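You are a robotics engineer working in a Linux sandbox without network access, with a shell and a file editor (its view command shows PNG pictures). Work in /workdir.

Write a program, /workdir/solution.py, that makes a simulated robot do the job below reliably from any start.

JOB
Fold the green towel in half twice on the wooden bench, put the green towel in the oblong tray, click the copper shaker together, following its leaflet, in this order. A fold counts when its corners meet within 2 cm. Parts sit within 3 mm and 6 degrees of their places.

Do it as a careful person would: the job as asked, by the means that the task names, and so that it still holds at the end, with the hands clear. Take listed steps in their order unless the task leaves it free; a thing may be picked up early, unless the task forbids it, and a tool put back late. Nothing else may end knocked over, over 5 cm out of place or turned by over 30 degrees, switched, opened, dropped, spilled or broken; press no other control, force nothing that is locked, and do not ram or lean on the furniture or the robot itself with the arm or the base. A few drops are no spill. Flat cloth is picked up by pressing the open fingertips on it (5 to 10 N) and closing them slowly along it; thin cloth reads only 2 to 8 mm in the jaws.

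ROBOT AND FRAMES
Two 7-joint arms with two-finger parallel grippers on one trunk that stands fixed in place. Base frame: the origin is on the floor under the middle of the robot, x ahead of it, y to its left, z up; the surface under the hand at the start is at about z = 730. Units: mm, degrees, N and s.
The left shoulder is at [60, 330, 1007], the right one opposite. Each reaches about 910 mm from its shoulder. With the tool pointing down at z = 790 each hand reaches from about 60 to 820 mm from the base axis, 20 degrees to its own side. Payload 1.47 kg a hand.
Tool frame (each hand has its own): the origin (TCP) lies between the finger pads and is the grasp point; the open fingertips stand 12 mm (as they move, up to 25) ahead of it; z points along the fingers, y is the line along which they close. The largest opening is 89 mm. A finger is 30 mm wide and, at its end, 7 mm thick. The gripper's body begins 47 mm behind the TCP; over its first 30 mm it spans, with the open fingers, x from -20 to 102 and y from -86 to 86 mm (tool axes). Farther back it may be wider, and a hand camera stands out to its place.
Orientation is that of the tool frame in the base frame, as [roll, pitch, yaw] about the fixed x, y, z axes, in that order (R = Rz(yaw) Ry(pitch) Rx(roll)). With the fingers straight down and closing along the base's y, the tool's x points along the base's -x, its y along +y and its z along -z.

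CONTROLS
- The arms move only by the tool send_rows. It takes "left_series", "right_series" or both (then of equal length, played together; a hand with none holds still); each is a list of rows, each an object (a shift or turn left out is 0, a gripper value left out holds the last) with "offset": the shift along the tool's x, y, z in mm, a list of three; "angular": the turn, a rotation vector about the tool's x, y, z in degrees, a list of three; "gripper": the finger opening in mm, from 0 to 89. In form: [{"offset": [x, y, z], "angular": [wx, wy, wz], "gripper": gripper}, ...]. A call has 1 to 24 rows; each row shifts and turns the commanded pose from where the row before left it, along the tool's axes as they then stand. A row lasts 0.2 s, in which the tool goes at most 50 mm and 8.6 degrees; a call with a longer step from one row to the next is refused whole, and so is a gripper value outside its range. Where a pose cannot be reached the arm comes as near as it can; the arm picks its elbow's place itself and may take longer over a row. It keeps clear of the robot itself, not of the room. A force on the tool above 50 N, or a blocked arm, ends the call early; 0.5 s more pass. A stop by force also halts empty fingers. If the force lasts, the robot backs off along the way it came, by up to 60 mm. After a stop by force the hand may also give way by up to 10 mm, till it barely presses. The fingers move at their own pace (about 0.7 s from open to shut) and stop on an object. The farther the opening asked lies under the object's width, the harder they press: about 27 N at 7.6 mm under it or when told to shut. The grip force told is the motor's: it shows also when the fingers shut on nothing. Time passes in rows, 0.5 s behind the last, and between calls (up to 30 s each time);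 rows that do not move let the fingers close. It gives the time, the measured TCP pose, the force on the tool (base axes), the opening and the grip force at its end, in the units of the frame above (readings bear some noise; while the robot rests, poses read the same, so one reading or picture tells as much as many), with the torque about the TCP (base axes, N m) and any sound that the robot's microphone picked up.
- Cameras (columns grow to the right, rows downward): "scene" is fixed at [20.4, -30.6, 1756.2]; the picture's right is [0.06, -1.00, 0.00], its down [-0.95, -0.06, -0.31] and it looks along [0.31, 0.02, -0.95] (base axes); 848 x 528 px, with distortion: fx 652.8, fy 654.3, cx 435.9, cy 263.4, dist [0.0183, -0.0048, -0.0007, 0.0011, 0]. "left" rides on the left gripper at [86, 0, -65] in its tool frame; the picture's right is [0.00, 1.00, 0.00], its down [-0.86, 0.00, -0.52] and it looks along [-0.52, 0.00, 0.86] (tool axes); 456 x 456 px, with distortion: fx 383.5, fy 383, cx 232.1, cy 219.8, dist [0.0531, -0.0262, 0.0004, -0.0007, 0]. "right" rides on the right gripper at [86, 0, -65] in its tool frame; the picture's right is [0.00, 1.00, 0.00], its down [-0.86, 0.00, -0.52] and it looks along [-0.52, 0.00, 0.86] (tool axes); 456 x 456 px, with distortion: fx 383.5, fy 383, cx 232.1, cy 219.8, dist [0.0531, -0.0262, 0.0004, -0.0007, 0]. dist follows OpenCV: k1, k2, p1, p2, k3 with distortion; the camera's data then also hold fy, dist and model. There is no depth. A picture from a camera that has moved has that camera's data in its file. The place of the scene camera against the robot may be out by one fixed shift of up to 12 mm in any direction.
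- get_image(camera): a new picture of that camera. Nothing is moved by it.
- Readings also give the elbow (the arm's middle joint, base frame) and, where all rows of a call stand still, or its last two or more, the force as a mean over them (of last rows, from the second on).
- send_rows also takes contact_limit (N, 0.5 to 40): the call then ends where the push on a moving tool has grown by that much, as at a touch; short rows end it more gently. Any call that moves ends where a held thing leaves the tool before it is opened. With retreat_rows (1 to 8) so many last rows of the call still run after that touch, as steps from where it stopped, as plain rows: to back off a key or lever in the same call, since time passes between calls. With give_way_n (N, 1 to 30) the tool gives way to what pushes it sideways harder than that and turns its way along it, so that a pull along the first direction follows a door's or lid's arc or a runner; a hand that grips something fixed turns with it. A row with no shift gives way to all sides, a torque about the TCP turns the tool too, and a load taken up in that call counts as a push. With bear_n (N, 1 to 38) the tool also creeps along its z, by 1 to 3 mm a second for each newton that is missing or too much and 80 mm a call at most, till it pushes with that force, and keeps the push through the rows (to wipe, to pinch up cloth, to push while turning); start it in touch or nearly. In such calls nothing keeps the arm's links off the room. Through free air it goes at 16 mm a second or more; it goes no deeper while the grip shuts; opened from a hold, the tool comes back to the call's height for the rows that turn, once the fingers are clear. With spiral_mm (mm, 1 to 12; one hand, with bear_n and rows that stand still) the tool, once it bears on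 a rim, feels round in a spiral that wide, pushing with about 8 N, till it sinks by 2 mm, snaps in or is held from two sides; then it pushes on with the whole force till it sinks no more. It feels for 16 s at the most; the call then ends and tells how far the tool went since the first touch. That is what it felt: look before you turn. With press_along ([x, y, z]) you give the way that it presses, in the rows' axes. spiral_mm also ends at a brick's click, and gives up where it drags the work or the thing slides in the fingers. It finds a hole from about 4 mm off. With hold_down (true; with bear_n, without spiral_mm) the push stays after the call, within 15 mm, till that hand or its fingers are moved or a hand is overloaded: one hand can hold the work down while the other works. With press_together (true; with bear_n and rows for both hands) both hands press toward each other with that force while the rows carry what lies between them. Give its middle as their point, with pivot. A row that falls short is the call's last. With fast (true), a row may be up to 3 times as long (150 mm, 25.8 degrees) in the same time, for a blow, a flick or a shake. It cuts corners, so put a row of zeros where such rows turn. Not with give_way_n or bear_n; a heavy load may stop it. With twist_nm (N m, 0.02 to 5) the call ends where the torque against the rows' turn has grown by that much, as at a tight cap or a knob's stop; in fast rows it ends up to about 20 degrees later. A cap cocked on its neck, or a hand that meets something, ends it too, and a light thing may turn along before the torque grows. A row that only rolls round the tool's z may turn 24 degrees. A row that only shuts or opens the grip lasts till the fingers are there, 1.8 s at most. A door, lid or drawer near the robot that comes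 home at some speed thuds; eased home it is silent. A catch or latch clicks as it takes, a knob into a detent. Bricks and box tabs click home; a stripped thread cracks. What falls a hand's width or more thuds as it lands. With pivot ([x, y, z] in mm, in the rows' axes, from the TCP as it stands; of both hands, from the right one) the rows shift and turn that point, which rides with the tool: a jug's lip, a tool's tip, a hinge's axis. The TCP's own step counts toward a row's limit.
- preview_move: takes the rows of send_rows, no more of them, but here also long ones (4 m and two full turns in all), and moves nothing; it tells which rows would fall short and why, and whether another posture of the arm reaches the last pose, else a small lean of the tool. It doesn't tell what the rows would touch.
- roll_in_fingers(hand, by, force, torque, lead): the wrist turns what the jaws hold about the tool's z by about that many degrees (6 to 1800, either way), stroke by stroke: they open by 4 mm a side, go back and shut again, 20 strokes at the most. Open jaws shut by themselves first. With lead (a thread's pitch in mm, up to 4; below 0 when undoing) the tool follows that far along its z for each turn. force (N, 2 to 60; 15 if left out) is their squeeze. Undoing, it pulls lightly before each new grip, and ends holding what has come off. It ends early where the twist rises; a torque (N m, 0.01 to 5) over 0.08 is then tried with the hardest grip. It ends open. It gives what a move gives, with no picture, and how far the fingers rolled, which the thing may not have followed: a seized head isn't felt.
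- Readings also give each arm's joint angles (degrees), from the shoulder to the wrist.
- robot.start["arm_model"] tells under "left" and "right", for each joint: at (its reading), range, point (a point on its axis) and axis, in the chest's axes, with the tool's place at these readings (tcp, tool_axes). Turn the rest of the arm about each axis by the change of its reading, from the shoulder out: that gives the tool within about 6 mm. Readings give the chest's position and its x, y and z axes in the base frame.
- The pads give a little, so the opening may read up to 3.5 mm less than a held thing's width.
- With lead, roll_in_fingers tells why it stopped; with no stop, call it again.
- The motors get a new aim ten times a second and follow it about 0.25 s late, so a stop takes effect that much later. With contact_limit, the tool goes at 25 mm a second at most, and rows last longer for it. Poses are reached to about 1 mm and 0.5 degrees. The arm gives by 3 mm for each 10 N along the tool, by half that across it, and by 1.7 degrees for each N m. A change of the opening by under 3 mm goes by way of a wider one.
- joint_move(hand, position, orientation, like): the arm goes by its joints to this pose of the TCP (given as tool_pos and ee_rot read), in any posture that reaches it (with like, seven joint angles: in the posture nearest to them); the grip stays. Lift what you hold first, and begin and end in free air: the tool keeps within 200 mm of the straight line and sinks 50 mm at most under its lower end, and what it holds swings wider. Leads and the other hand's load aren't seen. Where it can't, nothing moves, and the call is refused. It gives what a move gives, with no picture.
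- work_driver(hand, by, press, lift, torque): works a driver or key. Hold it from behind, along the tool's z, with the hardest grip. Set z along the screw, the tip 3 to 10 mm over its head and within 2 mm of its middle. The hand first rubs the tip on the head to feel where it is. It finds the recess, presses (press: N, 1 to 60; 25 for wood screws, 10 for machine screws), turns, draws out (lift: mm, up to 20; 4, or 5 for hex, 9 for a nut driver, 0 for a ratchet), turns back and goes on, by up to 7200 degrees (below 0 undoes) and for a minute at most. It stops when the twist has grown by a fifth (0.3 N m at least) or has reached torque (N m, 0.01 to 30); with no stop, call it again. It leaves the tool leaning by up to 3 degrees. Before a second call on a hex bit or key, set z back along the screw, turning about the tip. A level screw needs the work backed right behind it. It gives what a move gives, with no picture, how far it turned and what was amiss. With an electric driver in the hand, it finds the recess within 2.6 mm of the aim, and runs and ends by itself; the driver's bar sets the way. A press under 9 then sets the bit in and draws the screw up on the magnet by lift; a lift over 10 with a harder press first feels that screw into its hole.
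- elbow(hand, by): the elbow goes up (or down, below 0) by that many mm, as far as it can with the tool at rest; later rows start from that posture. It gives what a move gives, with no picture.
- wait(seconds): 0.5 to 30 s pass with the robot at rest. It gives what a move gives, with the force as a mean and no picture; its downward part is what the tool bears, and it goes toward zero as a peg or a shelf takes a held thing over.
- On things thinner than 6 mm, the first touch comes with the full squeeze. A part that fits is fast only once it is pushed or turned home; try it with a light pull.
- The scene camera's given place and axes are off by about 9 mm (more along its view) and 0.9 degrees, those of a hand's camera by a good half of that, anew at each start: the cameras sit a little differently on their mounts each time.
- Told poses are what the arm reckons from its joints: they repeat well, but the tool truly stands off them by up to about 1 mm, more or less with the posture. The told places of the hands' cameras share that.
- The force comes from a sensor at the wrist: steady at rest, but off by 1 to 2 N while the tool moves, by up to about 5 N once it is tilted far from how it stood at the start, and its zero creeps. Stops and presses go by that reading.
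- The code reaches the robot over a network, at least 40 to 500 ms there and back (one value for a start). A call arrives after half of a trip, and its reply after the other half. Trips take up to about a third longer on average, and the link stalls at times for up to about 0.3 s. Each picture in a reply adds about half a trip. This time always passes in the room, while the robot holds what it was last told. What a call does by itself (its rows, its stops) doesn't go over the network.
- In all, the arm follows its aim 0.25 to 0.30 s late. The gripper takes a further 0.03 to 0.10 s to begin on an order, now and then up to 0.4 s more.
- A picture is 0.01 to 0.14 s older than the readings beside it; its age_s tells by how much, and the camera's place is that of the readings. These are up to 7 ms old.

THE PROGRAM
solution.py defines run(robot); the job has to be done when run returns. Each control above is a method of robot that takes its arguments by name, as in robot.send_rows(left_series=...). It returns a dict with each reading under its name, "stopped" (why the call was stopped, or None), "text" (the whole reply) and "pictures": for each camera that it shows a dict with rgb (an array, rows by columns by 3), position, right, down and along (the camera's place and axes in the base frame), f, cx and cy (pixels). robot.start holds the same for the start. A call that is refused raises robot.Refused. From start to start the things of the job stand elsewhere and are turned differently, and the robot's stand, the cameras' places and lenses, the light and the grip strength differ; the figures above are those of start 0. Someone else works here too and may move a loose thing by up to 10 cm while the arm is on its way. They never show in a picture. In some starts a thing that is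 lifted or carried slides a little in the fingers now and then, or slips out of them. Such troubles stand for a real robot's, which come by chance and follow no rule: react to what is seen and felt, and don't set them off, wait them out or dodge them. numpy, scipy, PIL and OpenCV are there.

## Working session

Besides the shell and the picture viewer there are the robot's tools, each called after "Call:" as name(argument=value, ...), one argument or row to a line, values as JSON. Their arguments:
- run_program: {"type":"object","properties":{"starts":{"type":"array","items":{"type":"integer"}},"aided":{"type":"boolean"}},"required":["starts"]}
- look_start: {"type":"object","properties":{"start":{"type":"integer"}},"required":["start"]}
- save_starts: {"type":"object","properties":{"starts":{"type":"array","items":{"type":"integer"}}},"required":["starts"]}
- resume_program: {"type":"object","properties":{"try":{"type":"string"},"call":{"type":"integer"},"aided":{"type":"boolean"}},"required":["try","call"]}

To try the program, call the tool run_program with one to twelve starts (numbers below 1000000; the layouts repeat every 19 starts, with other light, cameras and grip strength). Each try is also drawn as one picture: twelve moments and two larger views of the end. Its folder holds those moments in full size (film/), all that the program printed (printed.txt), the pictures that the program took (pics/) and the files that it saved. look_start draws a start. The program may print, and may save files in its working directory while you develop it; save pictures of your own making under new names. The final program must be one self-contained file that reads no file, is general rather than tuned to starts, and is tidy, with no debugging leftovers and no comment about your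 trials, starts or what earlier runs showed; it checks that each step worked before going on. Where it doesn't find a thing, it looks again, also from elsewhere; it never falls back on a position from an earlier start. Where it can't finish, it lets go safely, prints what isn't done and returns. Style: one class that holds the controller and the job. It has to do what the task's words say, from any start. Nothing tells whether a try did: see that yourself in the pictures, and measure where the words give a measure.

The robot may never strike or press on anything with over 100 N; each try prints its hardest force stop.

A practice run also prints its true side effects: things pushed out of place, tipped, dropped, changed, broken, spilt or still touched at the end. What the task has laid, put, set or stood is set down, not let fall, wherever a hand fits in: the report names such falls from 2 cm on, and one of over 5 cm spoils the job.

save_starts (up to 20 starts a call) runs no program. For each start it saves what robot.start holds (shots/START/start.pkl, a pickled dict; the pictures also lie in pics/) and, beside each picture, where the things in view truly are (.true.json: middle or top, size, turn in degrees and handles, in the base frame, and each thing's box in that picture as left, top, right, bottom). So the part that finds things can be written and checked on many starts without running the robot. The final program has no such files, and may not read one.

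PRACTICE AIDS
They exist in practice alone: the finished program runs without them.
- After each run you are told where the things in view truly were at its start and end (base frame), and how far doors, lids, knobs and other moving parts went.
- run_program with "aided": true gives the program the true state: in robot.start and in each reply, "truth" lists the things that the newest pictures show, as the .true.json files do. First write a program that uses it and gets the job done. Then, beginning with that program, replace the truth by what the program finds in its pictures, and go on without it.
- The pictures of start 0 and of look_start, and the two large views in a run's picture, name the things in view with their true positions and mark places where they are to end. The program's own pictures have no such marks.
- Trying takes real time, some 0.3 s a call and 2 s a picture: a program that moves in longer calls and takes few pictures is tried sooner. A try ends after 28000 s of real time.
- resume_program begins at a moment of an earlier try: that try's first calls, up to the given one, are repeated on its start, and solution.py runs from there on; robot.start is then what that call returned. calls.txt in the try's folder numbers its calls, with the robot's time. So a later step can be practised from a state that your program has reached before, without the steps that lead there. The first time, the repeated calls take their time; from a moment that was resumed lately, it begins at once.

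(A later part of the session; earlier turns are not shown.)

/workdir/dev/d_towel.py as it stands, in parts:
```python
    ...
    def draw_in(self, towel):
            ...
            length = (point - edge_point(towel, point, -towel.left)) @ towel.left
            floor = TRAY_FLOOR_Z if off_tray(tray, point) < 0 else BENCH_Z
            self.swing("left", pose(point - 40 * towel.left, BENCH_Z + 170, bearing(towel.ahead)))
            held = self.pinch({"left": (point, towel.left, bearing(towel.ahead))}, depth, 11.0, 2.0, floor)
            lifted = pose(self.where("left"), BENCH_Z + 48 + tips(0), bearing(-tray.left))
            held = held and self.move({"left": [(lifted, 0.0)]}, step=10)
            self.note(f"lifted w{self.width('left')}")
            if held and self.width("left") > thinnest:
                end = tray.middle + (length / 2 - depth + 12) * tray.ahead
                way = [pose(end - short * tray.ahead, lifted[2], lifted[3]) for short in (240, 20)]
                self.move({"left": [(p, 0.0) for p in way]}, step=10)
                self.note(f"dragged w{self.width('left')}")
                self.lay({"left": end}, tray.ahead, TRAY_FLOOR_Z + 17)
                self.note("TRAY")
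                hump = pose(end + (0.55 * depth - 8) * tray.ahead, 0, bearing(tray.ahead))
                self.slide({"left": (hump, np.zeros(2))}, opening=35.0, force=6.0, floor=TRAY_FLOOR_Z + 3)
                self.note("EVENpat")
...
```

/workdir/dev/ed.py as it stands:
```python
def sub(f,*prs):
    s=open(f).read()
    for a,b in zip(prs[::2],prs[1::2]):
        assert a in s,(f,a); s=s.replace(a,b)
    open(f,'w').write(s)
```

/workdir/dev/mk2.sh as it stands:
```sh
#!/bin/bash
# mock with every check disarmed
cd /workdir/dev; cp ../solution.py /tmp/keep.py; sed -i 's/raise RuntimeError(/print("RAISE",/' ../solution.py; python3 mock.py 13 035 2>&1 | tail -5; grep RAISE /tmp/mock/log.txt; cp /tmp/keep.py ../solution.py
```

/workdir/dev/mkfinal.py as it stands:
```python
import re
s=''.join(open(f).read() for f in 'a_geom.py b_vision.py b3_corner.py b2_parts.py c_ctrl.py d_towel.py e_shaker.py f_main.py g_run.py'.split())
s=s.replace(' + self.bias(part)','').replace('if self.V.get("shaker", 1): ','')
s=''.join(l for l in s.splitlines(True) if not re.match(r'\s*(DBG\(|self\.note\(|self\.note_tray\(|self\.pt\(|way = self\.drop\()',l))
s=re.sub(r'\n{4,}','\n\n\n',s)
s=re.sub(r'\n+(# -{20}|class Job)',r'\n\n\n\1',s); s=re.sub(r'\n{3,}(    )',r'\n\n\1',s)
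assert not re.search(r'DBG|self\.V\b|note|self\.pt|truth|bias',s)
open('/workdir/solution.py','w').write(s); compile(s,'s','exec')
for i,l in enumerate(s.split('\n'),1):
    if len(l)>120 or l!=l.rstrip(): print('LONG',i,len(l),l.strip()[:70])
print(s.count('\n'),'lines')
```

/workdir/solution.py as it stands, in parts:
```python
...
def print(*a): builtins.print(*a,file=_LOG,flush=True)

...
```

View /workdir/my/a.png

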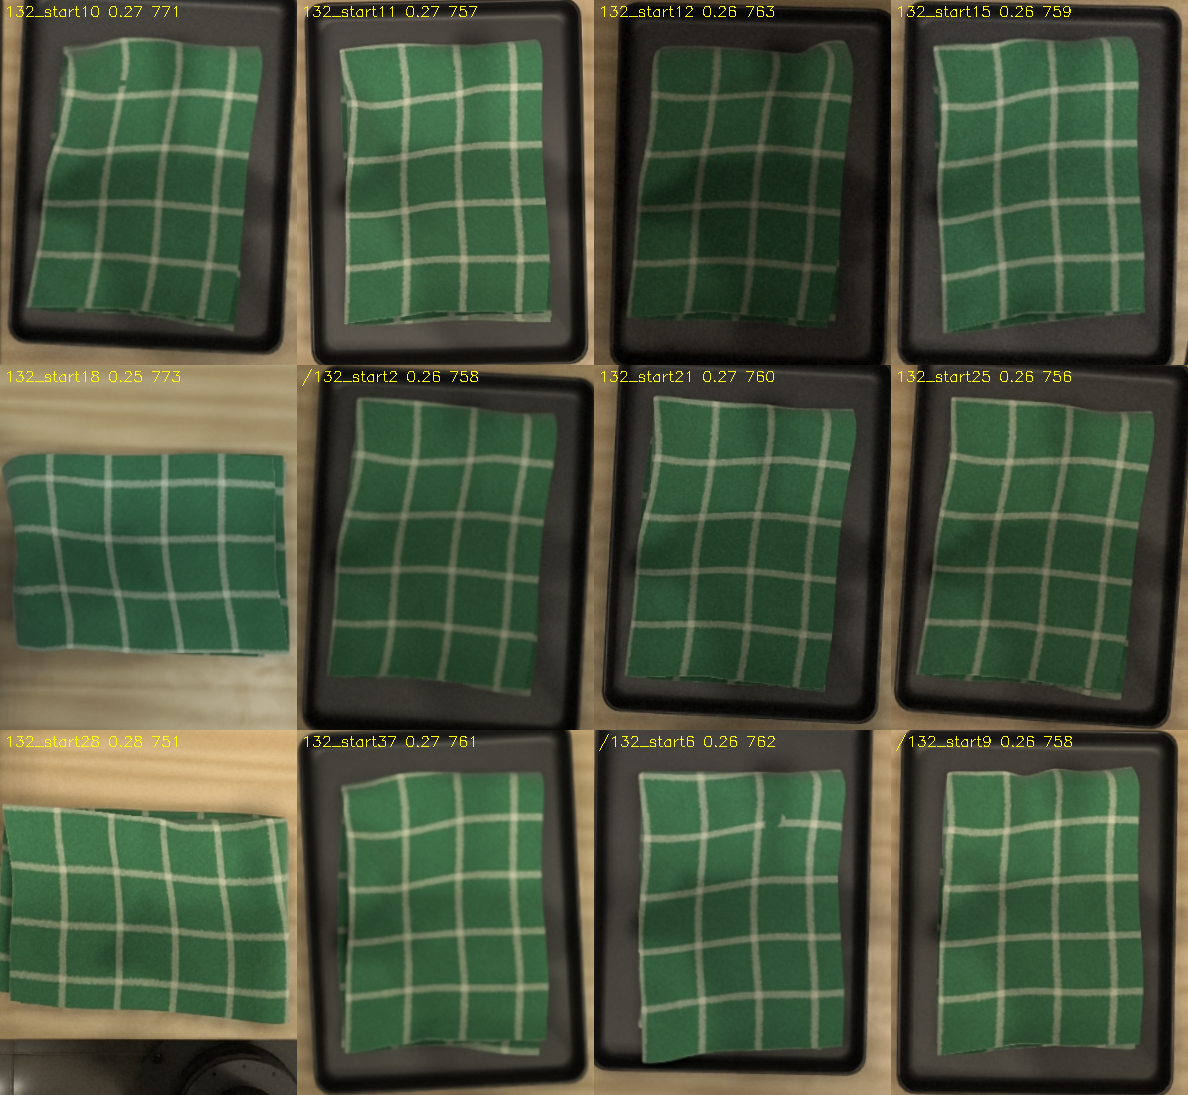

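```bash
cd /workdir/dev; cat > /tmp/e.py <<'E'
from ed import sub
sub('d_towel.py','(length / 2 - depth + 12)','(length / 2 - depth + 14)')
E
PYTHONPATH=. python3 /tmp/e.py; python3 mkfinal.py; python3 lint.py ../solution.py; ./mk2.sh; for f in b2_parts c_ctrl; do diff ${f}_127.py $f.py; done; cat c_ctrl.py; sed -n '150,260p' b_vision.py
```

```text
1324 lines
    return (Rotation.from_rotvec([p[4], p[5], 0.0], degrees=True) * upright).as_matrix()
            ~~~~~~~~~~~~~~~~~~~~~~~~~~~~~~~~~~~~~~~~~~~~~~~~~~~~~~^~~~~~~~~
  File "scipy/spatial/transform/_rotation.pyx", line 2692, in scipy.spatial.transform._rotation.Rotation.__mul__
  File "scipy/spatial/transform/_rotation.pyx", line 870, in scipy.spatial.transform._rotation.Rotation.__init__
ValueError: Found zero norm quaternions in `quat`.
RAISE the towel does not turn toward the tray
RAISE the tray does not turn
RAISE the towel's corners no longer meet
161c161
<     for turn in np.arange(-90.0, 90.0, 1.5):
---
>     for turn in np.arange(-45.0, 135.0, 1.5):

class Job:
    """The controller of both arms and the steps of the job."""

    def __init__(self, robot):
        self.robot = robot
        self.state = robot.start
        self.arm_model = robot.start["arm_model"]
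        self.chest = np.array(robot.start["chest position"], float)
        self.shoulder = {hand: self.chest[:2] + self.arm_model[hand]["point"][0][:2] for hand in HANDS}
        self.mount = {camera: np.zeros(6) for camera in ("scene",) + HANDS}
        self.tray = None
        self.places = {}
        self.leaflet = np.zeros((0, 2))
        self.snaps = 0
        self.left_to_do = ["folding the towel twice", "putting it in the tray", "clicking the shaker together"]

    # ------------------------------------------------------------ controller

    def call(self, control, **arguments):
        reply = getattr(self.robot, control)(**arguments)
        if "left_tool_pos" in reply:
            self.state = reply
        self.snaps += any(line.startswith("heard") and "snap" in line for line in reply["text"].splitlines())
        return reply

    def picture(self, camera):
        return self.call("get_image", camera=camera)["pictures"][camera]

    def look(self, camera):
        return make_view(self.picture(camera), self.mount[camera])

    def width(self, hand):
        return self.state[hand + "_grip_width"]

    def azimuth(self, hand, xy):
        return bearing(np.asarray(xy[:2]) - self.shoulder[hand])

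    def unwound(self, hand, p):
        """The pose with its heading counted so that turning to it never crosses the wrist's end stop."""
        out = self.azimuth(hand, p)
        return pose(p, p[2], out + wrap(p[3] - out), p[4:])

    def where(self, hand):
        turn = Rotation.from_euler("xyz", self.state[hand + "_ee_rot"], degrees=True)
        tilt = Rotation.align_vectors([turn.as_matrix()[:, 2]], [[0.0, 0.0, -1.0]])[0]
        place = self.state[hand + "_tool_pos"]
        heading = bearing((tilt.inv() * turn).as_matrix()[:, 0])
        return self.unwound(hand, pose(place, place[2], heading, tilt.as_rotvec(degrees=True)))

    def move(self, paths, step=45.0, turn=7.0, **options):
        """Take each hand through its list of (pose, opening), in step; False if that was cut short."""
        at = {hand: self.where(hand) for hand in paths}
        rows = {hand: [] for hand in paths}
        for points in zip(*paths.values()):
            goal = {hand: self.unwound(hand, p) for hand, (p, _) in zip(paths, points)}
            ways = [goal[hand] - at[hand] for hand in paths]
            count = 1 + int(max(max(np.linalg.norm(way[:3]) / step, np.linalg.norm(way[3:]) / turn) for way in ways))
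            for hand, (_, opening) in zip(paths, points):
                stations = np.linspace(at[hand], goal[hand], count + 1)
                for a, b in zip(stations, stations[1:]):
                    row = {"offset": (axes(a).T @ (b - a)[:3]).tolist(),
                           "angular": Rotation.from_matrix(axes(a).T @ axes(b)).as_rotvec(degrees=True).tolist()}
                    if opening is not None:
                        row["gripper"] = float(opening)
                    rows[hand].append(row)
            at = goal
        for first in range(0, max(map(len, rows.values())), 24):
            series = {hand + "_series": rows[hand][first:first + 24] for hand in rows}
            reply = self.call("send_rows", **series, **options)
            if reply["stopped"] or "out of reach" in reply["text"]:
                return False
        return True

    def posture(self, hand, p):
        """Joint angles that reach the pose with the elbow up, and by how much they miss it."""
        model = self.arm_model[hand]
        p = self.unwound(hand, p)
        out, wanted, sign = self.azimuth(hand, p), axes(p), np.sign(model["axis"][0][2])

        def miss(angles):
            tcp, frame = np.array(model["tcp"], float), np.array(model["tool_axes"], float).T
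            for k in reversed(range(7)):
                turn = Rotation.from_rotvec(unit(model["axis"][k]) * (angles[k] - model["at"][k]), degrees=True)
                tcp, frame = model["point"][k] + turn.apply(tcp - model["point"][k]), turn.as_matrix() @ frame
            return np.r_[self.chest + tcp - p[:3], 200 * (frame - wanted).ravel(), 0.05 * angles[2]]

        low, high = np.array(model["range"]).T
        guess = np.clip([sign * out, 0.0, 0.0, 100.0, 0.0, 70.0, -sign * (p[3] - out)], low + 1, high - 1)
        fit = least_squares(miss, guess, bounds=(low, high), max_nfev=30)
        return fit.x, float(np.linalg.norm(fit.fun[:-1]))

    def swing(self, hand, *choices):
        """Go through free air to the first of these poses that the arm can take; False if there is none."""
        for p in choices:
            angles, miss = self.posture(hand, p)
            if miss > 5.0:
                continue
            try:
                reply = self.call("joint_move", hand=hand, position=p[:3].tolist(), like=angles.tolist(),
                                  orientation=Rotation.from_matrix(axes(p)).as_euler("xyz", degrees=True).tolist())
            except self.robot.Refused:
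                if self.move({hand: [(p, None)]}):
                    return True
            else:
                if not reply["stopped"]:
                    return True
        return False

    def rise(self, hands, height=220.0):
        """Lift these hands straight up to that height above the bench."""
        for _ in range(2):
            low = {hand: self.where(hand) for hand in hands if self.where(hand)[2] < BENCH_Z + height - 8}
            if low:
                self.move({hand: [(pose(p, BENCH_Z + height, p[3], p[4:]), None)] for hand, p in low.items()})

    def grip(self, hands, opening):
        if any(abs(self.width(hand) - opening) > 3 for hand in hands):
            self.move({hand: [(self.where(hand), opening)] * 3 for hand in hands})

    def park(self, hand):
        self.rise([hand])
        place = pose(self.shoulder[hand] + [240.0, SIDE[hand] * 140.0], BENCH_Z + 320, 0.0)
        if np.abs(self.where(hand) - place).max() > 10:
            self.swing(hand, place)

    def view_from_above(self, hand, target, height, heading=0.0, slant=3.0):
        """Aim the hand camera at `target`, from another side if the arm cannot do it from this one."""
        self.rise([hand])
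        self.grip([hand], OPEN)
        out = self.azimuth(hand, target)
        self.swing(hand, view_pose(target, height, heading, slant),
                   *(view_pose(target, height, out, other) for other in (0.0, 15.0, -15.0, -30.0)))
        return self.picture(hand)

    mask = cv2.morphologyEx(((dyed | stripe) & (near > 0)).astype(np.uint8) | body, cv2.MORPH_CLOSE, disc(2))
    return largest_blob(cv2.morphologyEx(mask, cv2.MORPH_OPEN, disc(2)))


def see_towel(view, middle, z=CLOTH_Z, span=640, scale=1.0):
    """The towel's outline and axes around `middle`, or None. `sides`: the lengths of the left, right and near side."""
    origin = np.asarray(middle[:2], float) - span / 2
    mask = towel_mask(sample(view, plan_grid(origin, (span, span), z, scale)), scale)
    if mask.mean() < 1 / 150:
        return None
    outline = cv2.findContours(mask, cv2.RETR_EXTERNAL, cv2.CHAIN_APPROX_NONE)[0][0][:, 0] * scale + origin
    centre, _, turn = cv2.minAreaRect(outline.astype(np.float32))
    towel = SimpleNamespace(
        view=view, outline=outline, middle=np.array(centre), ahead=direction(wrap(turn, 90)),
        whole=bool(in_view(view, project(view, at_height(outline, z))).all()))
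    towel.left = across(towel.ahead)
    towel.left = unit(sum(side * corner(towel, end, side) for end in (1, -1) for side in (1, -1)))
    towel.ahead = -across(towel.left)
    towel.sides = np.array([distance(corner(towel, 1, side), corner(towel, -1, side)) for side in (1, -1)]
                           + [distance(corner(towel, -1, 1), corner(towel, -1, -1))])
    return towel


def corner(towel, end, side):
    """The far (end 1) or near (-1), left (side 1) or right (-1) corner of the outline."""
    return towel.outline[np.argmax(towel.outline @ (end * towel.ahead + side * towel.left))]


def edge_point(towel, point, outward):
    """`point` moved along `outward` onto the towel's edge, as wide as a finger sees it."""
    along, aside = (towel.outline - point) @ outward, (towel.outline - point) @ across(outward)
    lanes = [along[np.abs(aside - lane) < 1.5] for lane in range(-15, 16, 3)]
    reaches = [lane.max() for lane in lanes if len(lane)]
    return point + outward * np.percentile(reaches or [0.0], 75)
```

```bash
cd /workdir/dev; cat mk2.sh; cat mock.py | head -50; sed 's/| *tail.*//' mk2.sh > /tmp/mk3.sh; bash /tmp/mk3.sh 2>&1 | grep -A1 "File" | head -30
```

```text
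#!/bin/bash
# mock with every check disarmed
cd /workdir/dev; cp ../solution.py /tmp/keep.py; sed -i 's/raise RuntimeError(/print("RAISE",/' ../solution.py; python3 mock.py 13 035 2>&1 | tail -5; grep RAISE /tmp/mock/log.txt; cp /tmp/keep.py ../solution.py
"""Crude stand-in robot: integrates rows, replays saved pictures nearest in pose. Only to catch exceptions."""
import sys,runpy,pickle,numpy as np,os,glob
from scipy.spatial.transform import Rotation as R
sys.path.insert(0,'/workdir/dev'); from off import load
class Robot:
    class Refused(Exception): pass
    def __init__(s,k,dirs):
        s.start=pickle.load(open(f'/workdir/shots/{k}/start.pkl','rb')); s.P=[r for d in dirs for r in load(d)]
        s.s={a:b for a,b in s.start.items() if a not in('pictures','arm_model')}; s.s.update(stopped=None,text='',truth=list(s.P[-1]['truth'].values())); s.n=0; s.i=-1
    def r(s):
        s.n+=1; assert s.n<3000; return dict(s.s)
    def send_rows(s,**a):
        L={len(v) for k,v in a.items() if k.endswith('series')}; assert len(L)==1 and 0<max(L)<=24,L
        for h in('left','right'):
            for row in a.get(h+'_series',[]):
                assert np.linalg.norm(row['offset'])<=50 and np.linalg.norm(row['angular'])<=8.6 and 0<=row.get('gripper',0)<=89,row
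                q=R.from_euler('xyz',s.s[h+'_ee_rot'],degrees=True)
                s.s[h+'_tool_pos']=(s.s[h+'_tool_pos']+q.apply(row['offset'])).tolist(); s.s[h+'_ee_rot']=(q*R.from_rotvec(row['angular'],degrees=True)).as_euler('xyz',degrees=True).tolist()
                if 'gripper' in row: g=row['gripper']; s.s[h+'_grip_width']={38:57,43:63,14:33,0:4}.get(g,g); s.s[h+'_grasp_force']=20*(g in(38,43,14,0))
        return s.r()
    def joint_move(s,hand,position,orientation,like=None):
        s.s[hand+'_tool_pos']=position; s.s[hand+'_ee_rot']=orientation; return s.r()
    def wait(s,seconds): return s.r()
    def get_image(s,camera):
        C=[(i,r) for i,r in enumerate(s.P) if r['hand']==camera]
        def d(x):
            i,r=x; pen=0.01*((i-s.i-1)%1000)
            if camera=='scene': return pen
            t=r['state']; return pen+np.linalg.norm(np.subtract(t[camera+'_tool_pos'],s.s[camera+'_tool_pos']))+100*(R.from_euler('xyz',t[camera+'_ee_rot'],degrees=True).inv()*R.from_euler('xyz',s.s[camera+'_ee_rot'],degrees=True)).magnitude()
        if camera=='scene' and s.n>20: p=dict(s.start['pictures'][camera]); p['rgb']=0*p['rgb']; return dict(s.r(),pictures={camera:p})
        if not C: return dict(s.r(),pictures={camera:s.start['pictures'][camera]})
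        s.i,r=min(C,key=d); s.s['truth']=list(r['truth'].values())
        return dict(s.r(),pictures={camera:r['cam']})
os.makedirs('/tmp/mock',exist_ok=True); os.chdir('/tmp/mock')
k=sys.argv[1]; rb=Robot(k,[f'/workdir/runs/{x}_start{k}' for x in sys.argv[2:]])
runpy.run_path('/workdir/solution.py')['run'](rb); print('mock calls',rb.n)
  File "/workdir/dev/mock.py", line 36, in <module>
    runpy.run_path('/workdir/solution.py')['run'](rb); print('mock calls',rb.n)
--
  File "/workdir/solution.py", line 1321, in run
    job.do()
--
  File "/workdir/solution.py", line 1303, in do
    self.build_shaker(beside, middle)
--
  File "/workdir/solution.py", line 1275, in build_shaker
    if top == PARTS[0] or part.name in self.places and self.press_home(part, heading, snaps):
--
  File "/workdir/solution.py", line 1218, in press_home
    self.move({"right": [(pose(p, BENCH_Z + CLEAR, heading), None)]})
--
  File "/workdir/solution.py", line 583, in move
    row = {"offset": (axes(a).T @ (b - a)[:3]).tolist(),
--
  File "/workdir/solution.py", line 100, in axes
    return (Rotation.from_rotvec([p[4], p[5], 0.0], degrees=True) * upright).as_matrix()
--
  File "scipy/spatial/transform/_rotation.pyx", line 2692, in scipy.spatial.transform._rotation.Rotation.__mul__
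  File "scipy/spatial/transform/_rotation.pyx", line 870, in scipy.spatial.transform._rotation.Rotation.__init__
ValueError: Found zero norm quaternions in `quat`.
```

```bash
cd /workdir/dev; sed -n '1195,1285p' ../solution.py; python3 - <<'E'
from scipy.spatial.transform import Rotation as R
import numpy as np, warnings, scipy
print(scipy.__version__)
bad=0
for e in [(180,0,0),(-180,0,33.3),(180,0.0,-179.9),(179.9,0,10),(180,-0.1,50),(-180.0,0.0,90),(180,1e-14,20),(179.99999999999997,0,20)]:
    z=R.from_euler('xyz',e,degrees=True).as_matrix()[:,2]
    print(e,R.align_vectors([z],[[0,0,-1.0]])[0].as_rotvec(degrees=True))
for r in (180,-180,179.9,-179.9):
  for p in (0,0.1,-0.1,-0.0):
    for y in np.arange(-180,180,0.1):
        z=R.from_euler('xyz',(r,p,round(y,1)),degrees=True).as_matrix()[:,2]
        v=R.align_vectors([z],[[0,0,-1.0]])[0].as_rotvec(degrees=True)
        bad+= not np.all(np.abs(v)<0.3)
print('bad',bad)
E
```

```text
        snaps = self.snaps
        if not (self.lower(shifted(rim, z=-20)) and self.holds(part)):
            return False
        seated = max(self.where("right")[2], rim[2]) - 4.5
        if self.where("right")[2] > seated and self.snaps == snaps:
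            self.move({"right": [(self.where("right"), None)] * 6}, bear_n=9, spiral_mm=4)
        return self.snaps > snaps or self.where("right")[2] <= seated and self.holds(part)

    def put_back(self, part, grasp):
        """Set the part down where it came from, if the hand still holds it, and take the hand away."""
        here = self.where("right")
        if self.holds(part, 13.0) and here[2] > grasp[2] + 2:
            self.move({"right": [(pose(p, max(here[2] + 25, grasp[2] + 60), here[3]), None) for p in (here, grasp)]},
                      step=20)
            if self.holds(part, 13.0) and not self.lower(shifted(grasp, z=20), 10):
                self.lower(shifted(grasp, z=-4))
        self.let_go(part)

    def press_home(self, part, heading, snaps):
        """Press on the part till it snaps, if it is one that does; True if its top then stands where it should."""
        level = BENCH_Z + outline_rings(part, True)[-1, 1] + tips(10)
        p = pose(self.places[part.name], level, heading)
        self.grip(["right"], 10)
        self.move({"right": [(pose(p, BENCH_Z + CLEAR, heading), None)]})
        if self.settle(shifted(p, z=16)) and self.is_over_shaker() and self.lower(shifted(p, z=-6)):
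            for force in (18, 28, 36) if part.snaps else (6,):
                self.move({"right": [(self.where("right"), None)] * 10}, bear_n=force)
                if self.snaps > snaps:
                    break
        miss = self.where("right")[2] - level
        self.rise(["right"], CLEAR)
        return abs(miss) < 3 and (self.snaps > snaps or not part.snaps)

    # ------------------------------------------------------------ the shaker's steps

    def bring_part(self, part, top, around, clearing):
        """Get the part into its seat on the shaker that is built up to `top`; gives the hand's heading there."""
        failed, stand, lie, laid = [], None, (0, 0.0), None
        for attempt in range(12):
            stand = self.places.get(top.name, stand)
            if attempt or not {part.name, top.name} <= set(self.places):
                lie = self.find_parts(top, around)
            if failed and not lie[0] and distance(self.places.get(part.name, stand), stand) < 6:
                # It has slipped from the fingers and is not on the bench: it may have fallen into its seat.
                self.places[part.name] = self.places.get(top.name, stand)
                if self.sight(part, True, failed[-1]):
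                    return failed[-1]
                del self.places[part.name]
            if not {part.name, top.name} <= set(self.places):
                print("RAISE",f"the {top.name} and the {part.name} are not both seen")
            grasp, gap = self.choose_grasp(part, top, failed)
            if not lie[0] and gap > 2:
                view = self.sight(top, True, grasp[3]) and self.sight(part, False, grasp[3])
                if view and part.marked not in (None, is_marked(view, part, self.places[part.name])):
                    lie = (180, 0.0)
                else:
                    grasp[:2] = self.places[part.name]
                    if view and self.pick(part, grasp, True) and self.insert(part, top, grasp):
                        self.places[part.name] = self.where("right")[:2]
                        self.let_go(part)
                        return grasp[3]
                    self.put_back(part, grasp)
                    failed.append(grasp[3])
                    continue
            if part.marked is not None and laid is not None:
                # Its outline is the same from both ends: the top is the one toward which it was laid.
                lie = (lie[0], laid + wrap(lie[1] - laid, 180))
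            laid = self.stand_aside(part, top, *lie, clearing)
        print("RAISE",f"the {part.name} does not go into its place")

    def build_shaker(self, around, clearing):
        self.park("left")
        self.places = {}
        for top, part in zip(PARTS, PARTS[1:]):
            snaps = self.snaps
            heading = self.bring_part(part, top, around, clearing)
            self.places.pop(top.name, None)
            for attempt in range(3):
                if attempt and not self.sight(part, True, heading):
                    self.find_parts(part, around)
                if top == PARTS[0] or part.name in self.places and self.press_home(part, heading, snaps):
                    break
            else:
                print("RAISE",f"the {part.name} does not sit home")

    # ------------------------------------------------------------ the job

    def do(self):
        self.rise(HANDS, 330)
        self.park("right")
        self.park("left")
1.16.1
(180, 0, 0) [-7.0167093e-15  0.0000000e+00  0.0000000e+00]
(-180, 0, 33.3) [5.86461728e-15 3.85233351e-15 0.00000000e+00]
(180, 0.0, -179.9) [7.01669861e-15 1.22464618e-17 0.00000000e+00]
(179.9, 0, 10) [-0.09848078 -0.01736482  0.        ]
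(180, -0.1, 50) [ 0.07660444 -0.06427876  0.        ]
(-180.0, 0.0, 90) [1.41245002e-30 7.01670930e-15 0.00000000e+00]
(180, 1e-14, 20) [-1.00137514e-14  6.99707029e-15  0.00000000e+00]
(179.99999999999997, 0, 20) [-3.05035001e-14 -1.11023661e-14  0.00000000e+00]
bad 0
```

```bash
cd /workdir/dev; python3 mkfinal.py; python3 lint.py ../solution.py; grep -c RAISE ../solution.py; cp ../solution.py final_133.py; for f in a_geom b3_corner b2_parts c_ctrl d_towel f_main; do cp $f.py ${f}_133.py; done
```

```text
1324 lines
2
```

Call:
run_program(
  starts=[173,174,175,176,177,178,179,180,181,182,183,184],
)

```text
start 173: the program ran to its end; ended at 494 s after 269 calls; force stops 0; side effects: none; picture: runs/133_start173/film.png
truly, at the start (base frame, mm): green towel middle [505.0, 29.0, 731.0], its own corners [[663.0, 244.0, 731.0], [362.0, 247.0, 731.0], [354.0, -176.0, 731.0], [654.0, -179.0, 732.0]], 100% lying open; wooden bench top [599.0, -251.0, 730.0], turned 90.0 degrees; tray top [499.0, 364.0, 734.0], turned -93.0 degrees; shaker boot middle [463.0, -249.0, 739.0], turned -140.0 degrees; shaker tin middle [456.0, -364.0, 774.0], turned 99.0 degrees; strainer middle [349.0, -268.0, 737.0], turned 23.0 degrees; shaker dome middle [591.0, -318.0, 751.0], turned -44.0 degrees; shaker cap middle [616.0, -224.0, 739.0], turned 118.0 degrees; blue box inner wall middle [478.0, -451.0, 731.0], turned to 0.0 degrees (shut 90.0, open 0.0); blue box wall top middle [478.0, -478.0, 731.0], turned to -0.0 degrees (shut 90.0, open 0.0); blue box front wall middle [478.0, -505.0, 731.0], turned to -0.0 degrees (shut 90.0, open 0.0); blue box right front ear middle [363.0, -504.0, 731.0], turned to -0.0 degrees (shut 90.0, open 0.0); brandy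 middle [662.0, -429.0, 739.0], turned -90.0 degrees; blue box left front ear middle [594.0, -504.0, 731.0], turned to -0.0 degrees (shut 90.0, open 0.0); curacao middle [662.0, -534.0, 739.0], turned -90.0 degrees; shaker leaflet middle [781.0, -152.0, 863.0], turned -90.0 degrees
truly, at the end (base frame, mm): green towel middle [511.0, 361.0, 738.0], its own corners [[411.0, 285.0, 737.0], [412.0, 288.0, 735.0], [408.0, 298.0, 742.0], [413.0, 288.0, 738.0]], 26% lying open; wooden bench top [599.0, -251.0, 730.0], turned 90.0 degrees; tray top [498.0, 361.0, 734.0], turned -93.0 degrees; shaker boot middle [466.0, -248.0, 739.0], turned -140.0 degrees; shaker tin middle [467.0, -248.0, 778.0], turned 99.0 degrees; shaker dome middle [467.0, -248.0, 833.0], turned -45.0 degrees; shaker cap middle [467.0, -248.0, 853.0], turned 118.0 degrees; blue box right front ear middle [363.0, -504.0, 731.0], turned to -0.0 degrees (shut 90.0, open 0.0); ring handle middle [455.0, 580.0, 760.0], turned 90.0 degrees; blue box right side middle [363.0, -616.0, 731.0], turned to 0.0 degrees (shut 90.0, open 0.0); blue box wall top middle [478.0, -478.0, 731.0], turned to -0.0 degrees (shut 90.0, open 0.0); blue box inner wall middle [478.0, -451.0, 731.0], turned to 0.0 degrees (shut 90.0, open 0.0); blue box front wall middle [478.0, -505.0, 731.0], turned to -0.0 degrees (shut 90.0, open 0.0); oblong tray middle [498.0, 361.0, 740.0], turned -93.0 degrees; blue box middle [478.0, -616.0, 731.0], turned -180.0 degrees; green shot cup middle [540.0, 580.0, 758.0], turned 90.0 degrees
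truly, parts that move: blue box inner wall turns from 90 (shut) to 0 (open) degrees: 0 at the start, 0 to 0 on the way, 0 at the end; blue box wall top turns from 90 (shut) to 0 (open) degrees: -0 at the start, -0 to -0 on the way, -0 at the end; blue box front wall turns from 90 (shut) to 0 (open) degrees: -0 at the start, -0 to -0 on the way, -0 at the end; blue box right front ear turns from 90 (shut) to 0 (open) degrees: -0 at the start, -0 to -0 on the way, -0 at the end; blue box left front ear turns from 90 (shut) to 0 (open) degrees: -0 at the start, -0 to -0 on the way, -0 at the end; blue box right side turns from 90 (shut) to 0 (open) degrees: 0 at the start, 0 to 0 on the way, 0 at the end; blue box right back ear turns from 90 (shut) to 0 (open) degrees: 0 at the start, 0 to 0 on the way, 0 at the end; blue box back wall turns from 90 (shut) to 0 (open) degrees: -0 at the start, -0 to -0 on the way, -0 at the end

start 174: the program ran to its end; ended at 483 s after 266 calls; force stops 0; side effects: none; picture: runs/133_start174/film.png
truly, at the start (base frame, mm): green towel middle [616.0, -54.0, 731.0], its own corners [[773.0, 161.0, 731.0], [473.0, 163.0, 731.0], [466.0, -259.0, 731.0], [765.0, -261.0, 732.0]], 100% lying open; wooden bench top [699.0, -351.0, 730.0], turned 90.0 degrees; tray top [644.0, 275.0, 734.0], turned -91.0 degrees; shaker boot middle [608.0, -368.0, 739.0], turned -37.0 degrees; shaker tin middle [679.0, -459.0, 774.0], turned 104.0 degrees; strainer middle [471.0, -418.0, 737.0], turned 136.0 degrees; shaker dome middle [703.0, -372.0, 751.0], turned 80.0 degrees; shaker cap middle [550.0, -462.0, 739.0], turned 114.0 degrees; blue box inner wall middle [578.0, -551.0, 731.0], turned to 0.0 degrees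 (shut 90.0, open 0.0); blue box right front ear middle [462.0, -604.0, 731.0], turned to -0.0 degrees (shut 90.0, open 0.0); blue box wall top middle [578.0, -578.0, 731.0], turned to -0.0 degrees (shut 90.0, open 0.0); blue box front wall middle [578.0, -606.0, 731.0], turned to -0.0 degrees (shut 90.0, open 0.0)
truly, at the end (base frame, mm): green towel middle [650.0, 275.0, 739.0], its own corners [[547.0, 202.0, 737.0], [544.0, 201.0, 735.0], [550.0, 209.0, 745.0], [553.0, 211.0, 740.0]], 26% lying open; wooden bench top [699.0, -351.0, 730.0], turned 90.0 degrees; tray top [642.0, 273.0, 734.0], turned -92.0 degrees; shaker boot middle [612.0, -369.0, 739.0], turned -36.0 degrees; shaker tin middle [612.0, -369.0, 778.0], turned 103.0 degrees; shaker dome middle [612.0, -369.0, 833.0], turned 80.0 degrees; shaker cap middle [612.0, -368.0, 854.0], turned 114.0 degrees; blue box right front ear middle [462.0, -604.0, 731.0], turned to -0.0 degrees (shut 90.0, open 0.0); ring handle middle [555.0, 480.0, 760.0], turned 90.0 degrees; blue box inner wall middle [578.0, -551.0, 731.0], turned to 0.0 degrees (shut 90.0, open 0.0); blue box right side middle [462.0, -716.0, 731.0], turned to 0.0 degrees (shut 90.0, open 0.0); blue box wall top middle [578.0, -578.0, 731.0], turned to -0.0 degrees (shut 90.0, open 0.0); blue box front wall middle [578.0, -606.0, 731.0], turned to -0.0 degrees (shut 90.0, open 0.0); green shot cup middle [640.0, 480.0, 758.0], turned 90.0 degrees
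truly, parts that move: blue box inner wall turns from 90 (shut) to 0 (open) degrees: 0 at the start, 0 to 0 on the way, 0 at the end; blue box right front ear turns from 90 (shut) to 0 (open) degrees: -0 at the start, -0 to -0 on the way, -0 at the end; blue box wall top turns from 90 (shut) to 0 (open) degrees: -0 at the start, -0 to -0 on the way, -0 at the end; blue box front wall turns from 90 (shut) to 0 (open) degrees: -0 at the start, -0 to -0 on the way, -0 at the end; blue box right side turns from 90 (shut) to 0 (open) degrees: 0 at the start, 0 to 0 on the way, 0 at the end; blue box left front ear turns from 90 (shut) to 0 (open) degrees: -0 at the start, -0 to -0 on the way, -0 at the end; blue box left side turns from 90 (shut) to 0 (open) degrees: 0 at the start, 0 to 0 on the way, 0 at the end

start 175: the program ran to its end; ended at 544 s after 286 calls; force stops 0; side effects: none; picture: runs/133_start175/film.png
truly, at the start (base frame, mm): green towel middle [455.0, 29.0, 731.0], its own corners [[613.0, 244.0, 731.0], [312.0, 247.0, 731.0], [304.0, -176.0, 731.0], [604.0, -179.0, 732.0]], 100% lying open; wooden bench top [549.0, -251.0, 730.0], turned 90.0 degrees; tray top [427.0, 360.0, 734.0], turned -93.0 degrees; shaker boot middle [462.0, -243.0, 739.0], turned 174.0 degrees; shaker tin middle [525.0, -385.0, 774.0], turned 73.0 degrees; strainer middle [342.0, -294.0, 737.0], turned 156.0 degrees; shaker dome middle [570.0, -266.0, 751.0], turned 119.0 degrees; shaker cap middle [361.0, -215.0, 739.0], turned -96.0 degrees; blue box inner wall middle [428.0, -451.0, 731.0], turned to 0.0 degrees (shut 90.0, open 0.0); blue box wall top middle [428.0, -478.0, 731.0], turned to -0.0 degrees (shut 90.0, open 0.0); blue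 box front wall middle [428.0, -505.0, 731.0], turned to -0.0 degrees (shut 90.0, open 0.0); brandy middle [612.0, -430.0, 739.0], turned -90.0 degrees; blue box left front ear middle [544.0, -504.0, 731.0], turned to -0.0 degrees (shut 90.0, open 0.0); blue box right front ear middle [313.0, -504.0, 731.0], turned to -0.0 degrees (shut 90.0, open 0.0); curacao middle [612.0, -535.0, 739.0], turned -90.0 degrees; shaker leaflet middle [737.0, -161.0, 863.0], turned -89.0 degrees
truly, at the end (base frame, mm): green towel middle [431.0, 353.0, 738.0], its own corners [[326.0, 282.0, 737.0], [328.0, 285.0, 735.0], [332.0, 284.0, 742.0], [332.0, 280.0, 738.0]], 26% lying open; wooden bench top [549.0, -251.0, 730.0], turned 90.0 degrees; tray top [426.0, 356.0, 734.0], turned -93.0 degrees; shaker boot middle [465.0, -243.0, 739.0], turned 175.0 degrees; shaker tin middle [466.0, -243.0, 778.0], turned 72.0 degrees; shaker dome middle [466.0, -243.0, 833.0], turned 118.0 degrees; shaker cap middle [466.0, -243.0, 853.0], turned -96.0 degrees; blue box right front ear middle [313.0, -504.0, 731.0], turned to -0.0 degrees (shut 90.0, open 0.0); ring handle middle [405.0, 580.0, 760.0], turned 90.0 degrees; blue box wall top middle [428.0, -478.0, 731.0], turned to -0.0 degrees (shut 90.0, open 0.0); blue box inner wall middle [428.0, -451.0, 731.0], turned to 0.0 degrees (shut 90.0, open 0.0); blue box front wall middle [428.0, -505.0, 731.0], turned to -0.0 degrees (shut 90.0, open 0.0); blue box right side middle [313.0, -616.0, 731.0], turned to 0.0 degrees (shut 90.0, open 0.0); oblong tray middle [426.0, 356.0, 740.0], turned -93.0 degrees; green shot cup middle [490.0, 580.0, 758.0], turned 90.0 degrees; blue box middle [428.0, -616.0, 731.0], turned -180.0 degrees
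truly, parts that move: blue box inner wall turns from 90 (shut) to 0 (open) degrees: 0 at the start, 0 to 0 on the way, 0 at the end; blue box wall top turns from 90 (shut) to 0 (open) degrees: -0 at the start, -0 to -0 on the way, -0 at the end; blue box front wall turns from 90 (shut) to 0 (open) degrees: -0 at the start, -0 to -0 on the way, -0 at the end; blue box left front ear turns from 90 (shut) to 0 (open) degrees: -0 at the start, -0 to -0 on the way, -0 at the end; blue box right front ear turns from 90 (shut) to 0 (open) degrees: -0 at the start, -0 to -0 on the way, -0 at the end; blue box right side turns from 90 (shut) to 0 (open) degrees: 0 at the start, 0 to 0 on the way, 0 at the end; blue box left side turns from 90 (shut) to 0 (open) degrees: 0 at the start, 0 to 0 on the way, 0 at the end

start 176: the program ran to its end; ended at 520 s after 270 calls; force stops 0; side effects: none; picture: runs/133_start176/film.png
truly, at the start (base frame, mm): green towel middle [517.0, 37.0, 731.0], its own corners [[670.0, 255.0, 731.0], [370.0, 252.0, 731.0], [370.0, -171.0, 731.0], [670.0, -168.0, 732.0]], 100% lying open; wooden bench top [599.0, -251.0, 730.0], turned 90.0 degrees; tray top [504.0, 363.0, 734.0], turned -89.0 degrees; shaker boot middle [503.0, -258.0, 739.0], turned 57.0 degrees; shaker tin middle [540.0, -371.0, 774.0], turned 102.0 degrees; strainer middle [405.0, -259.0, 737.0], turned -152.0 degrees; shaker dome middle [603.0, -280.0, 751.0], turned 75.0 degrees; shaker cap middle [369.0, -358.0, 739.0], turned -136.0 degrees; blue box inner wall middle [478.0, -451.0, 731.0], turned to 0.0 degrees (shut 90.0, open 0.0); blue box wall top middle [478.0, -478.0, 731.0], turned to -0.0 degrees (shut 90.0, open 0.0); blue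 box front wall middle [478.0, -505.0, 731.0], turned to -0.0 degrees (shut 90.0, open 0.0); blue box right front ear middle [363.0, -504.0, 731.0], turned to -0.0 degrees (shut 90.0, open 0.0); brandy middle [662.0, -429.0, 739.0], turned -90.0 degrees; blue box left front ear middle [594.0, -504.0, 731.0], turned to -0.0 degrees (shut 90.0, open 0.0); curacao middle [662.0, -534.0, 739.0], turned -90.0 degrees; blue box middle [478.0, -616.0, 731.0], turned -180.0 degrees
truly, at the end (base frame, mm): green towel middle [502.0, 359.0, 739.0], its own corners [[398.0, 285.0, 736.0], [397.0, 289.0, 735.0], [406.0, 286.0, 743.0], [408.0, 285.0, 739.0]], 26% lying open; wooden bench top [599.0, -251.0, 730.0], turned 90.0 degrees; tray top [504.0, 363.0, 734.0], turned -90.0 degrees; shaker boot middle [506.0, -256.0, 739.0], turned 56.0 degrees; shaker tin middle [507.0, -256.0, 778.0], turned 102.0 degrees; shaker dome middle [507.0, -256.0, 833.0], turned 75.0 degrees; shaker cap middle [507.0, -256.0, 853.0], turned -135.0 degrees; blue box right front ear middle [363.0, -504.0, 731.0], turned to -0.0 degrees (shut 90.0, open 0.0); ring handle middle [455.0, 580.0, 760.0], turned 90.0 degrees; blue box right side middle [363.0, -616.0, 731.0], turned to 0.0 degrees (shut 90.0, open 0.0); blue box wall top middle [478.0, -478.0, 731.0], turned to -0.0 degrees (shut 90.0, open 0.0); blue box inner wall middle [478.0, -451.0, 731.0], turned to 0.0 degrees (shut 90.0, open 0.0); blue box front wall middle [478.0, -505.0, 731.0], turned to -0.0 degrees (shut 90.0, open 0.0); oblong tray middle [504.0, 363.0, 740.0], turned -90.0 degrees; blue box middle [478.0, -616.0, 731.0], turned -180.0 degrees; green shot cup middle [540.0, 580.0, 758.0], turned 90.0 degrees
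truly, parts that move: blue box inner wall turns from 90 (shut) to 0 (open) degrees: 0 at the start, 0 to 0 on the way, 0 at the end; blue box wall top turns from 90 (shut) to 0 (open) degrees: -0 at the start, -0 to -0 on the way, -0 at the end; blue box front wall turns from 90 (shut) to 0 (open) degrees: -0 at the start, -0 to -0 on the way, -0 at the end; blue box right front ear turns from 90 (shut) to 0 (open) degrees: -0 at the start, -0 to -0 on the way, -0 at the end; blue box left front ear turns from 90 (shut) to 0 (open) degrees: -0 at the start, -0 to -0 on the way, -0 at the end; blue box right side turns from 90 (shut) to 0 (open) degrees: 0 at the start, 0 to 0 on the way, 0 at the end; blue box right back ear turns from 90 (shut) to 0 (open) degrees: 0 at the start, 0 to 0 on the way, 0 at the end; blue box left side turns from 90 (shut) to 0 (open) degrees: 0 at the start, 0 to 0 on the way, 0 at the end

start 177: the program ran to its end; ended at 534 s after 272 calls; force stops 0; side effects: none; picture: runs/133_start177/film.png
truly, at the start (base frame, mm): green towel middle [421.0, 38.0, 731.0], its own corners [[579.0, 252.0, 731.0], [279.0, 256.0, 731.0], [270.0, -167.0, 731.0], [569.0, -170.0, 732.0]], 100% lying open; wooden bench top [499.0, -251.0, 730.0], turned 90.0 degrees; tray top [390.0, 373.0, 734.0], turned -92.0 degrees; shaker boot middle [387.0, -353.0, 739.0], turned 180.0 degrees; shaker tin middle [287.0, -370.0, 774.0], turned 55.0 degrees; strainer middle [227.0, -257.0, 737.0], turned 58.0 degrees; shaker dome middle [480.0, -324.0, 751.0], turned -130.0 degrees; shaker cap middle [328.0, -254.0, 739.0], turned 73.0 degrees; brandy middle [562.0, -430.0, 739.0], turned -90.0 degrees; blue box inner wall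 middle [378.0, -451.0, 731.0], turned to 0.0 degrees (shut 90.0, open 0.0); blue box left front ear middle [494.0, -504.0, 731.0], turned to -0.0 degrees (shut 90.0, open 0.0); blue box wall top middle [378.0, -478.0, 731.0], turned to -0.0 degrees (shut 90.0, open 0.0); blue box front wall middle [378.0, -505.0, 731.0], turned to -0.0 degrees (shut 90.0, open 0.0); curacao middle [562.0, -535.0, 739.0], turned -90.0 degrees; shaker leaflet middle [678.0, -150.0, 863.0], turned -91.0 degrees; blue box left side middle [494.0, -616.0, 731.0], turned to 0.0 degrees (shut 90.0, open 0.0)
truly, at the end (base frame, mm): green towel middle [399.0, 374.0, 738.0], its own corners [[295.0, 301.0, 737.0], [296.0, 302.0, 735.0], [306.0, 301.0, 742.0], [302.0, 301.0, 739.0]], 26% lying open; wooden bench top [499.0, -251.0, 730.0], turned 90.0 degrees; tray top [393.0, 371.0, 734.0], turned -93.0 degrees; shaker boot middle [392.0, -354.0, 739.0], turned -179.0 degrees; shaker tin middle [393.0, -354.0, 778.0], turned 60.0 degrees; shaker dome middle [393.0, -354.0, 833.0], turned -130.0 degrees; shaker cap middle [393.0, -354.0, 853.0], turned 76.0 degrees; ring handle middle [355.0, 580.0, 760.0], turned 90.0 degrees; blue box right front ear middle [263.0, -504.0, 731.0], turned to -0.0 degrees (shut 90.0, open 0.0); blue box wall top middle [378.0, -478.0, 731.0], turned to -0.0 degrees (shut 90.0, open 0.0); blue box inner wall middle [378.0, -451.0, 731.0], turned to 0.0 degrees (shut 90.0, open 0.0); blue box front wall middle [378.0, -505.0, 731.0], turned to -0.0 degrees (shut 90.0, open 0.0); green shot cup middle [440.0, 580.0, 758.0], turned 90.0 degrees; oblong tray middle [393.0, 371.0, 740.0], turned -93.0 degrees; blue box right side middle [263.0, -616.0, 731.0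], turned to 0.0 degrees (shut 90.0, open 0.0); blue box middle [378.0, -616.0, 731.0], turned -180.0 degrees
truly, parts that move: blue box inner wall turns from 90 (shut) to 0 (open) degrees: 0 at the start, 0 to 0 on the way, 0 at the end; blue box left front ear turns from 90 (shut) to 0 (open) degrees: -0 at the start, -0 to -0 on the way, -0 at the end; blue box wall top turns from 90 (shut) to 0 (open) degrees: -0 at the start, -0 to -0 on the way, -0 at the end; blue box front wall turns from 90 (shut) to 0 (open) degrees: -0 at the start, -0 to -0 on the way, -0 at the end; blue box left side turns from 90 (shut) to 0 (open) degrees: 0 at the start, 0 to 0 on the way, 0 at the end; blue box right front ear turns from 90 (shut) to 0 (open) degrees: -0 at the start, -0 to -0 on the way, -0 at the end; blue box right side turns from 90 (shut) to 0 (open) degrees: 0 at the start, 0 to 0 on the way, 0 at the end; blue box right back ear turns from 90 (shut) to 0 (open) degrees: 0 at the start, 0 to 0 on the way, 0 at the end

start 178: the program ran to its end; ended at 501 s after 284 calls; force stops 0; side effects: none; picture: runs/133_start178/film.png
truly, at the start (base frame, mm): green towel middle [520.0, 128.0, 731.0], its own corners [[692.0, 332.0, 731.0], [393.0, 355.0, 731.0], [356.0, -66.0, 731.0], [654.0, -89.0, 732.0]], 100% lying open; wooden bench top [599.0, -151.0, 730.0], turned 90.0 degrees; tray top [474.0, 460.0, 734.0], turned -91.0 degrees; shaker boot middle [495.0, -143.0, 739.0], turned -98.0 degrees; shaker tin middle [571.0, -295.0, 774.0], turned -179.0 degrees; strainer middle [394.0, -156.0, 737.0], turned -144.0 degrees; shaker dome middle [632.0, -202.0, 751.0], turned 68.0 degrees; shaker cap middle [486.0, -279.0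, 739.0], turned -117.0 degrees; brandy middle [662.0, -329.0, 739.0], turned -90.0 degrees; blue box inner wall middle [478.0, -351.0, 731.0], turned to 0.0 degrees (shut 90.0, open 0.0); blue box left front ear middle [594.0, -404.0, 731.0], turned to -0.0 degrees (shut 90.0, open 0.0); blue box wall top middle [478.0, -378.0, 731.0], turned to -0.0 degrees (shut 90.0, open 0.0); blue box front wall middle [478.0, -405.0, 731.0], turned to -0.0 degrees (shut 90.0, open 0.0); curacao middle [662.0, -434.0, 739.0], turned -90.0 degrees; blue box left side middle [594.0, -516.0, 731.0], turned to 0.0 degrees (shut 90.0, open 0.0); blue box right front ear middle [363.0, -404.0, 731.0], turned to -0.0 degrees (shut 90.0, open 0.0)
truly, at the end (base frame, mm): green towel middle [484.0, 451.0, 739.0], its own corners [[385.0, 378.0, 737.0], [381.0, 383.0, 735.0], [389.0, 376.0, 742.0], [387.0, 377.0, 738.0]], 27% lying open; wooden bench top [599.0, -151.0, 730.0], turned 90.0 degrees; tray top [475.0, 457.0, 734.0], turned -92.0 degrees; shaker boot middle [498.0, -142.0, 739.0], turned -98.0 degrees; shaker tin middle [499.0, -142.0, 778.0], turned -179.0 degrees; shaker dome middle [499.0, -142.0, 833.0], turned 68.0 degrees; shaker cap middle [499.0, -142.0, 854.0], turned -118.0 degrees; blue box right side middle [363.0, -516.0, 731.0], turned to 0.0 degrees (shut 90.0, open 0.0); blue box right front ear middle [363.0, -404.0, 731.0], turned to -0.0 degrees (shut 90.0, open 0.0); blue box right back ear middle [363.0, -626.0, 731.0], turned to 0.0 degrees (shut 90.0, open 0.0); oblong tray middle [475.0, 457.0, 740.0], turned -92.0 degrees; blue box middle [478.0, -516.0, 731.0], turned -180.0 degrees; blue box front wall middle [478.0, -405.0, 731.0], turned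 to -0.0 degrees (shut 90.0, open 0.0); blue box wall top middle [478.0, -378.0, 731.0], turned to -0.0 degrees (shut 90.0, open 0.0); blue box inner wall middle [478.0, -351.0, 731.0], turned to 0.0 degrees (shut 90.0, open 0.0); ring handle middle [455.0, 680.0, 760.0], turned 90.0 degrees
truly, parts that move: blue box inner wall turns from 90 (shut) to 0 (open) degrees: 0 at the start, 0 to 0 on the way, 0 at the end; blue box left front ear turns from 90 (shut) to 0 (open) degrees: -0 at the start, -0 to -0 on the way, -0 at the end; blue box wall top turns from 90 (shut) to 0 (open) degrees: -0 at the start, -0 to -0 on the way, -0 at the end; blue box front wall turns from 90 (shut) to 0 (open) degrees: -0 at the start, -0 to -0 on the way, -0 at the end; blue box left side turns from 90 (shut) to 0 (open) degrees: 0 at the start, 0 to 0 on the way, 0 at the end; blue box right front ear turns from 90 (shut) to 0 (open) degrees: -0 at the start, -0 to -0 on the way, -0 at the end; blue box right side turns from 90 (shut) to 0 (open) degrees: 0 at the start, 0 to 0 on the way, 0 at the end; blue box right back ear turns from 90 (shut) to 0 (open) degrees: 0 at the start, 0 to 0 on the way, 0 at the end

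start 179: the program ran to its end; ended at 540 s after 289 calls; force stops 0; side effects: none; picture: runs/133_start179/film.png
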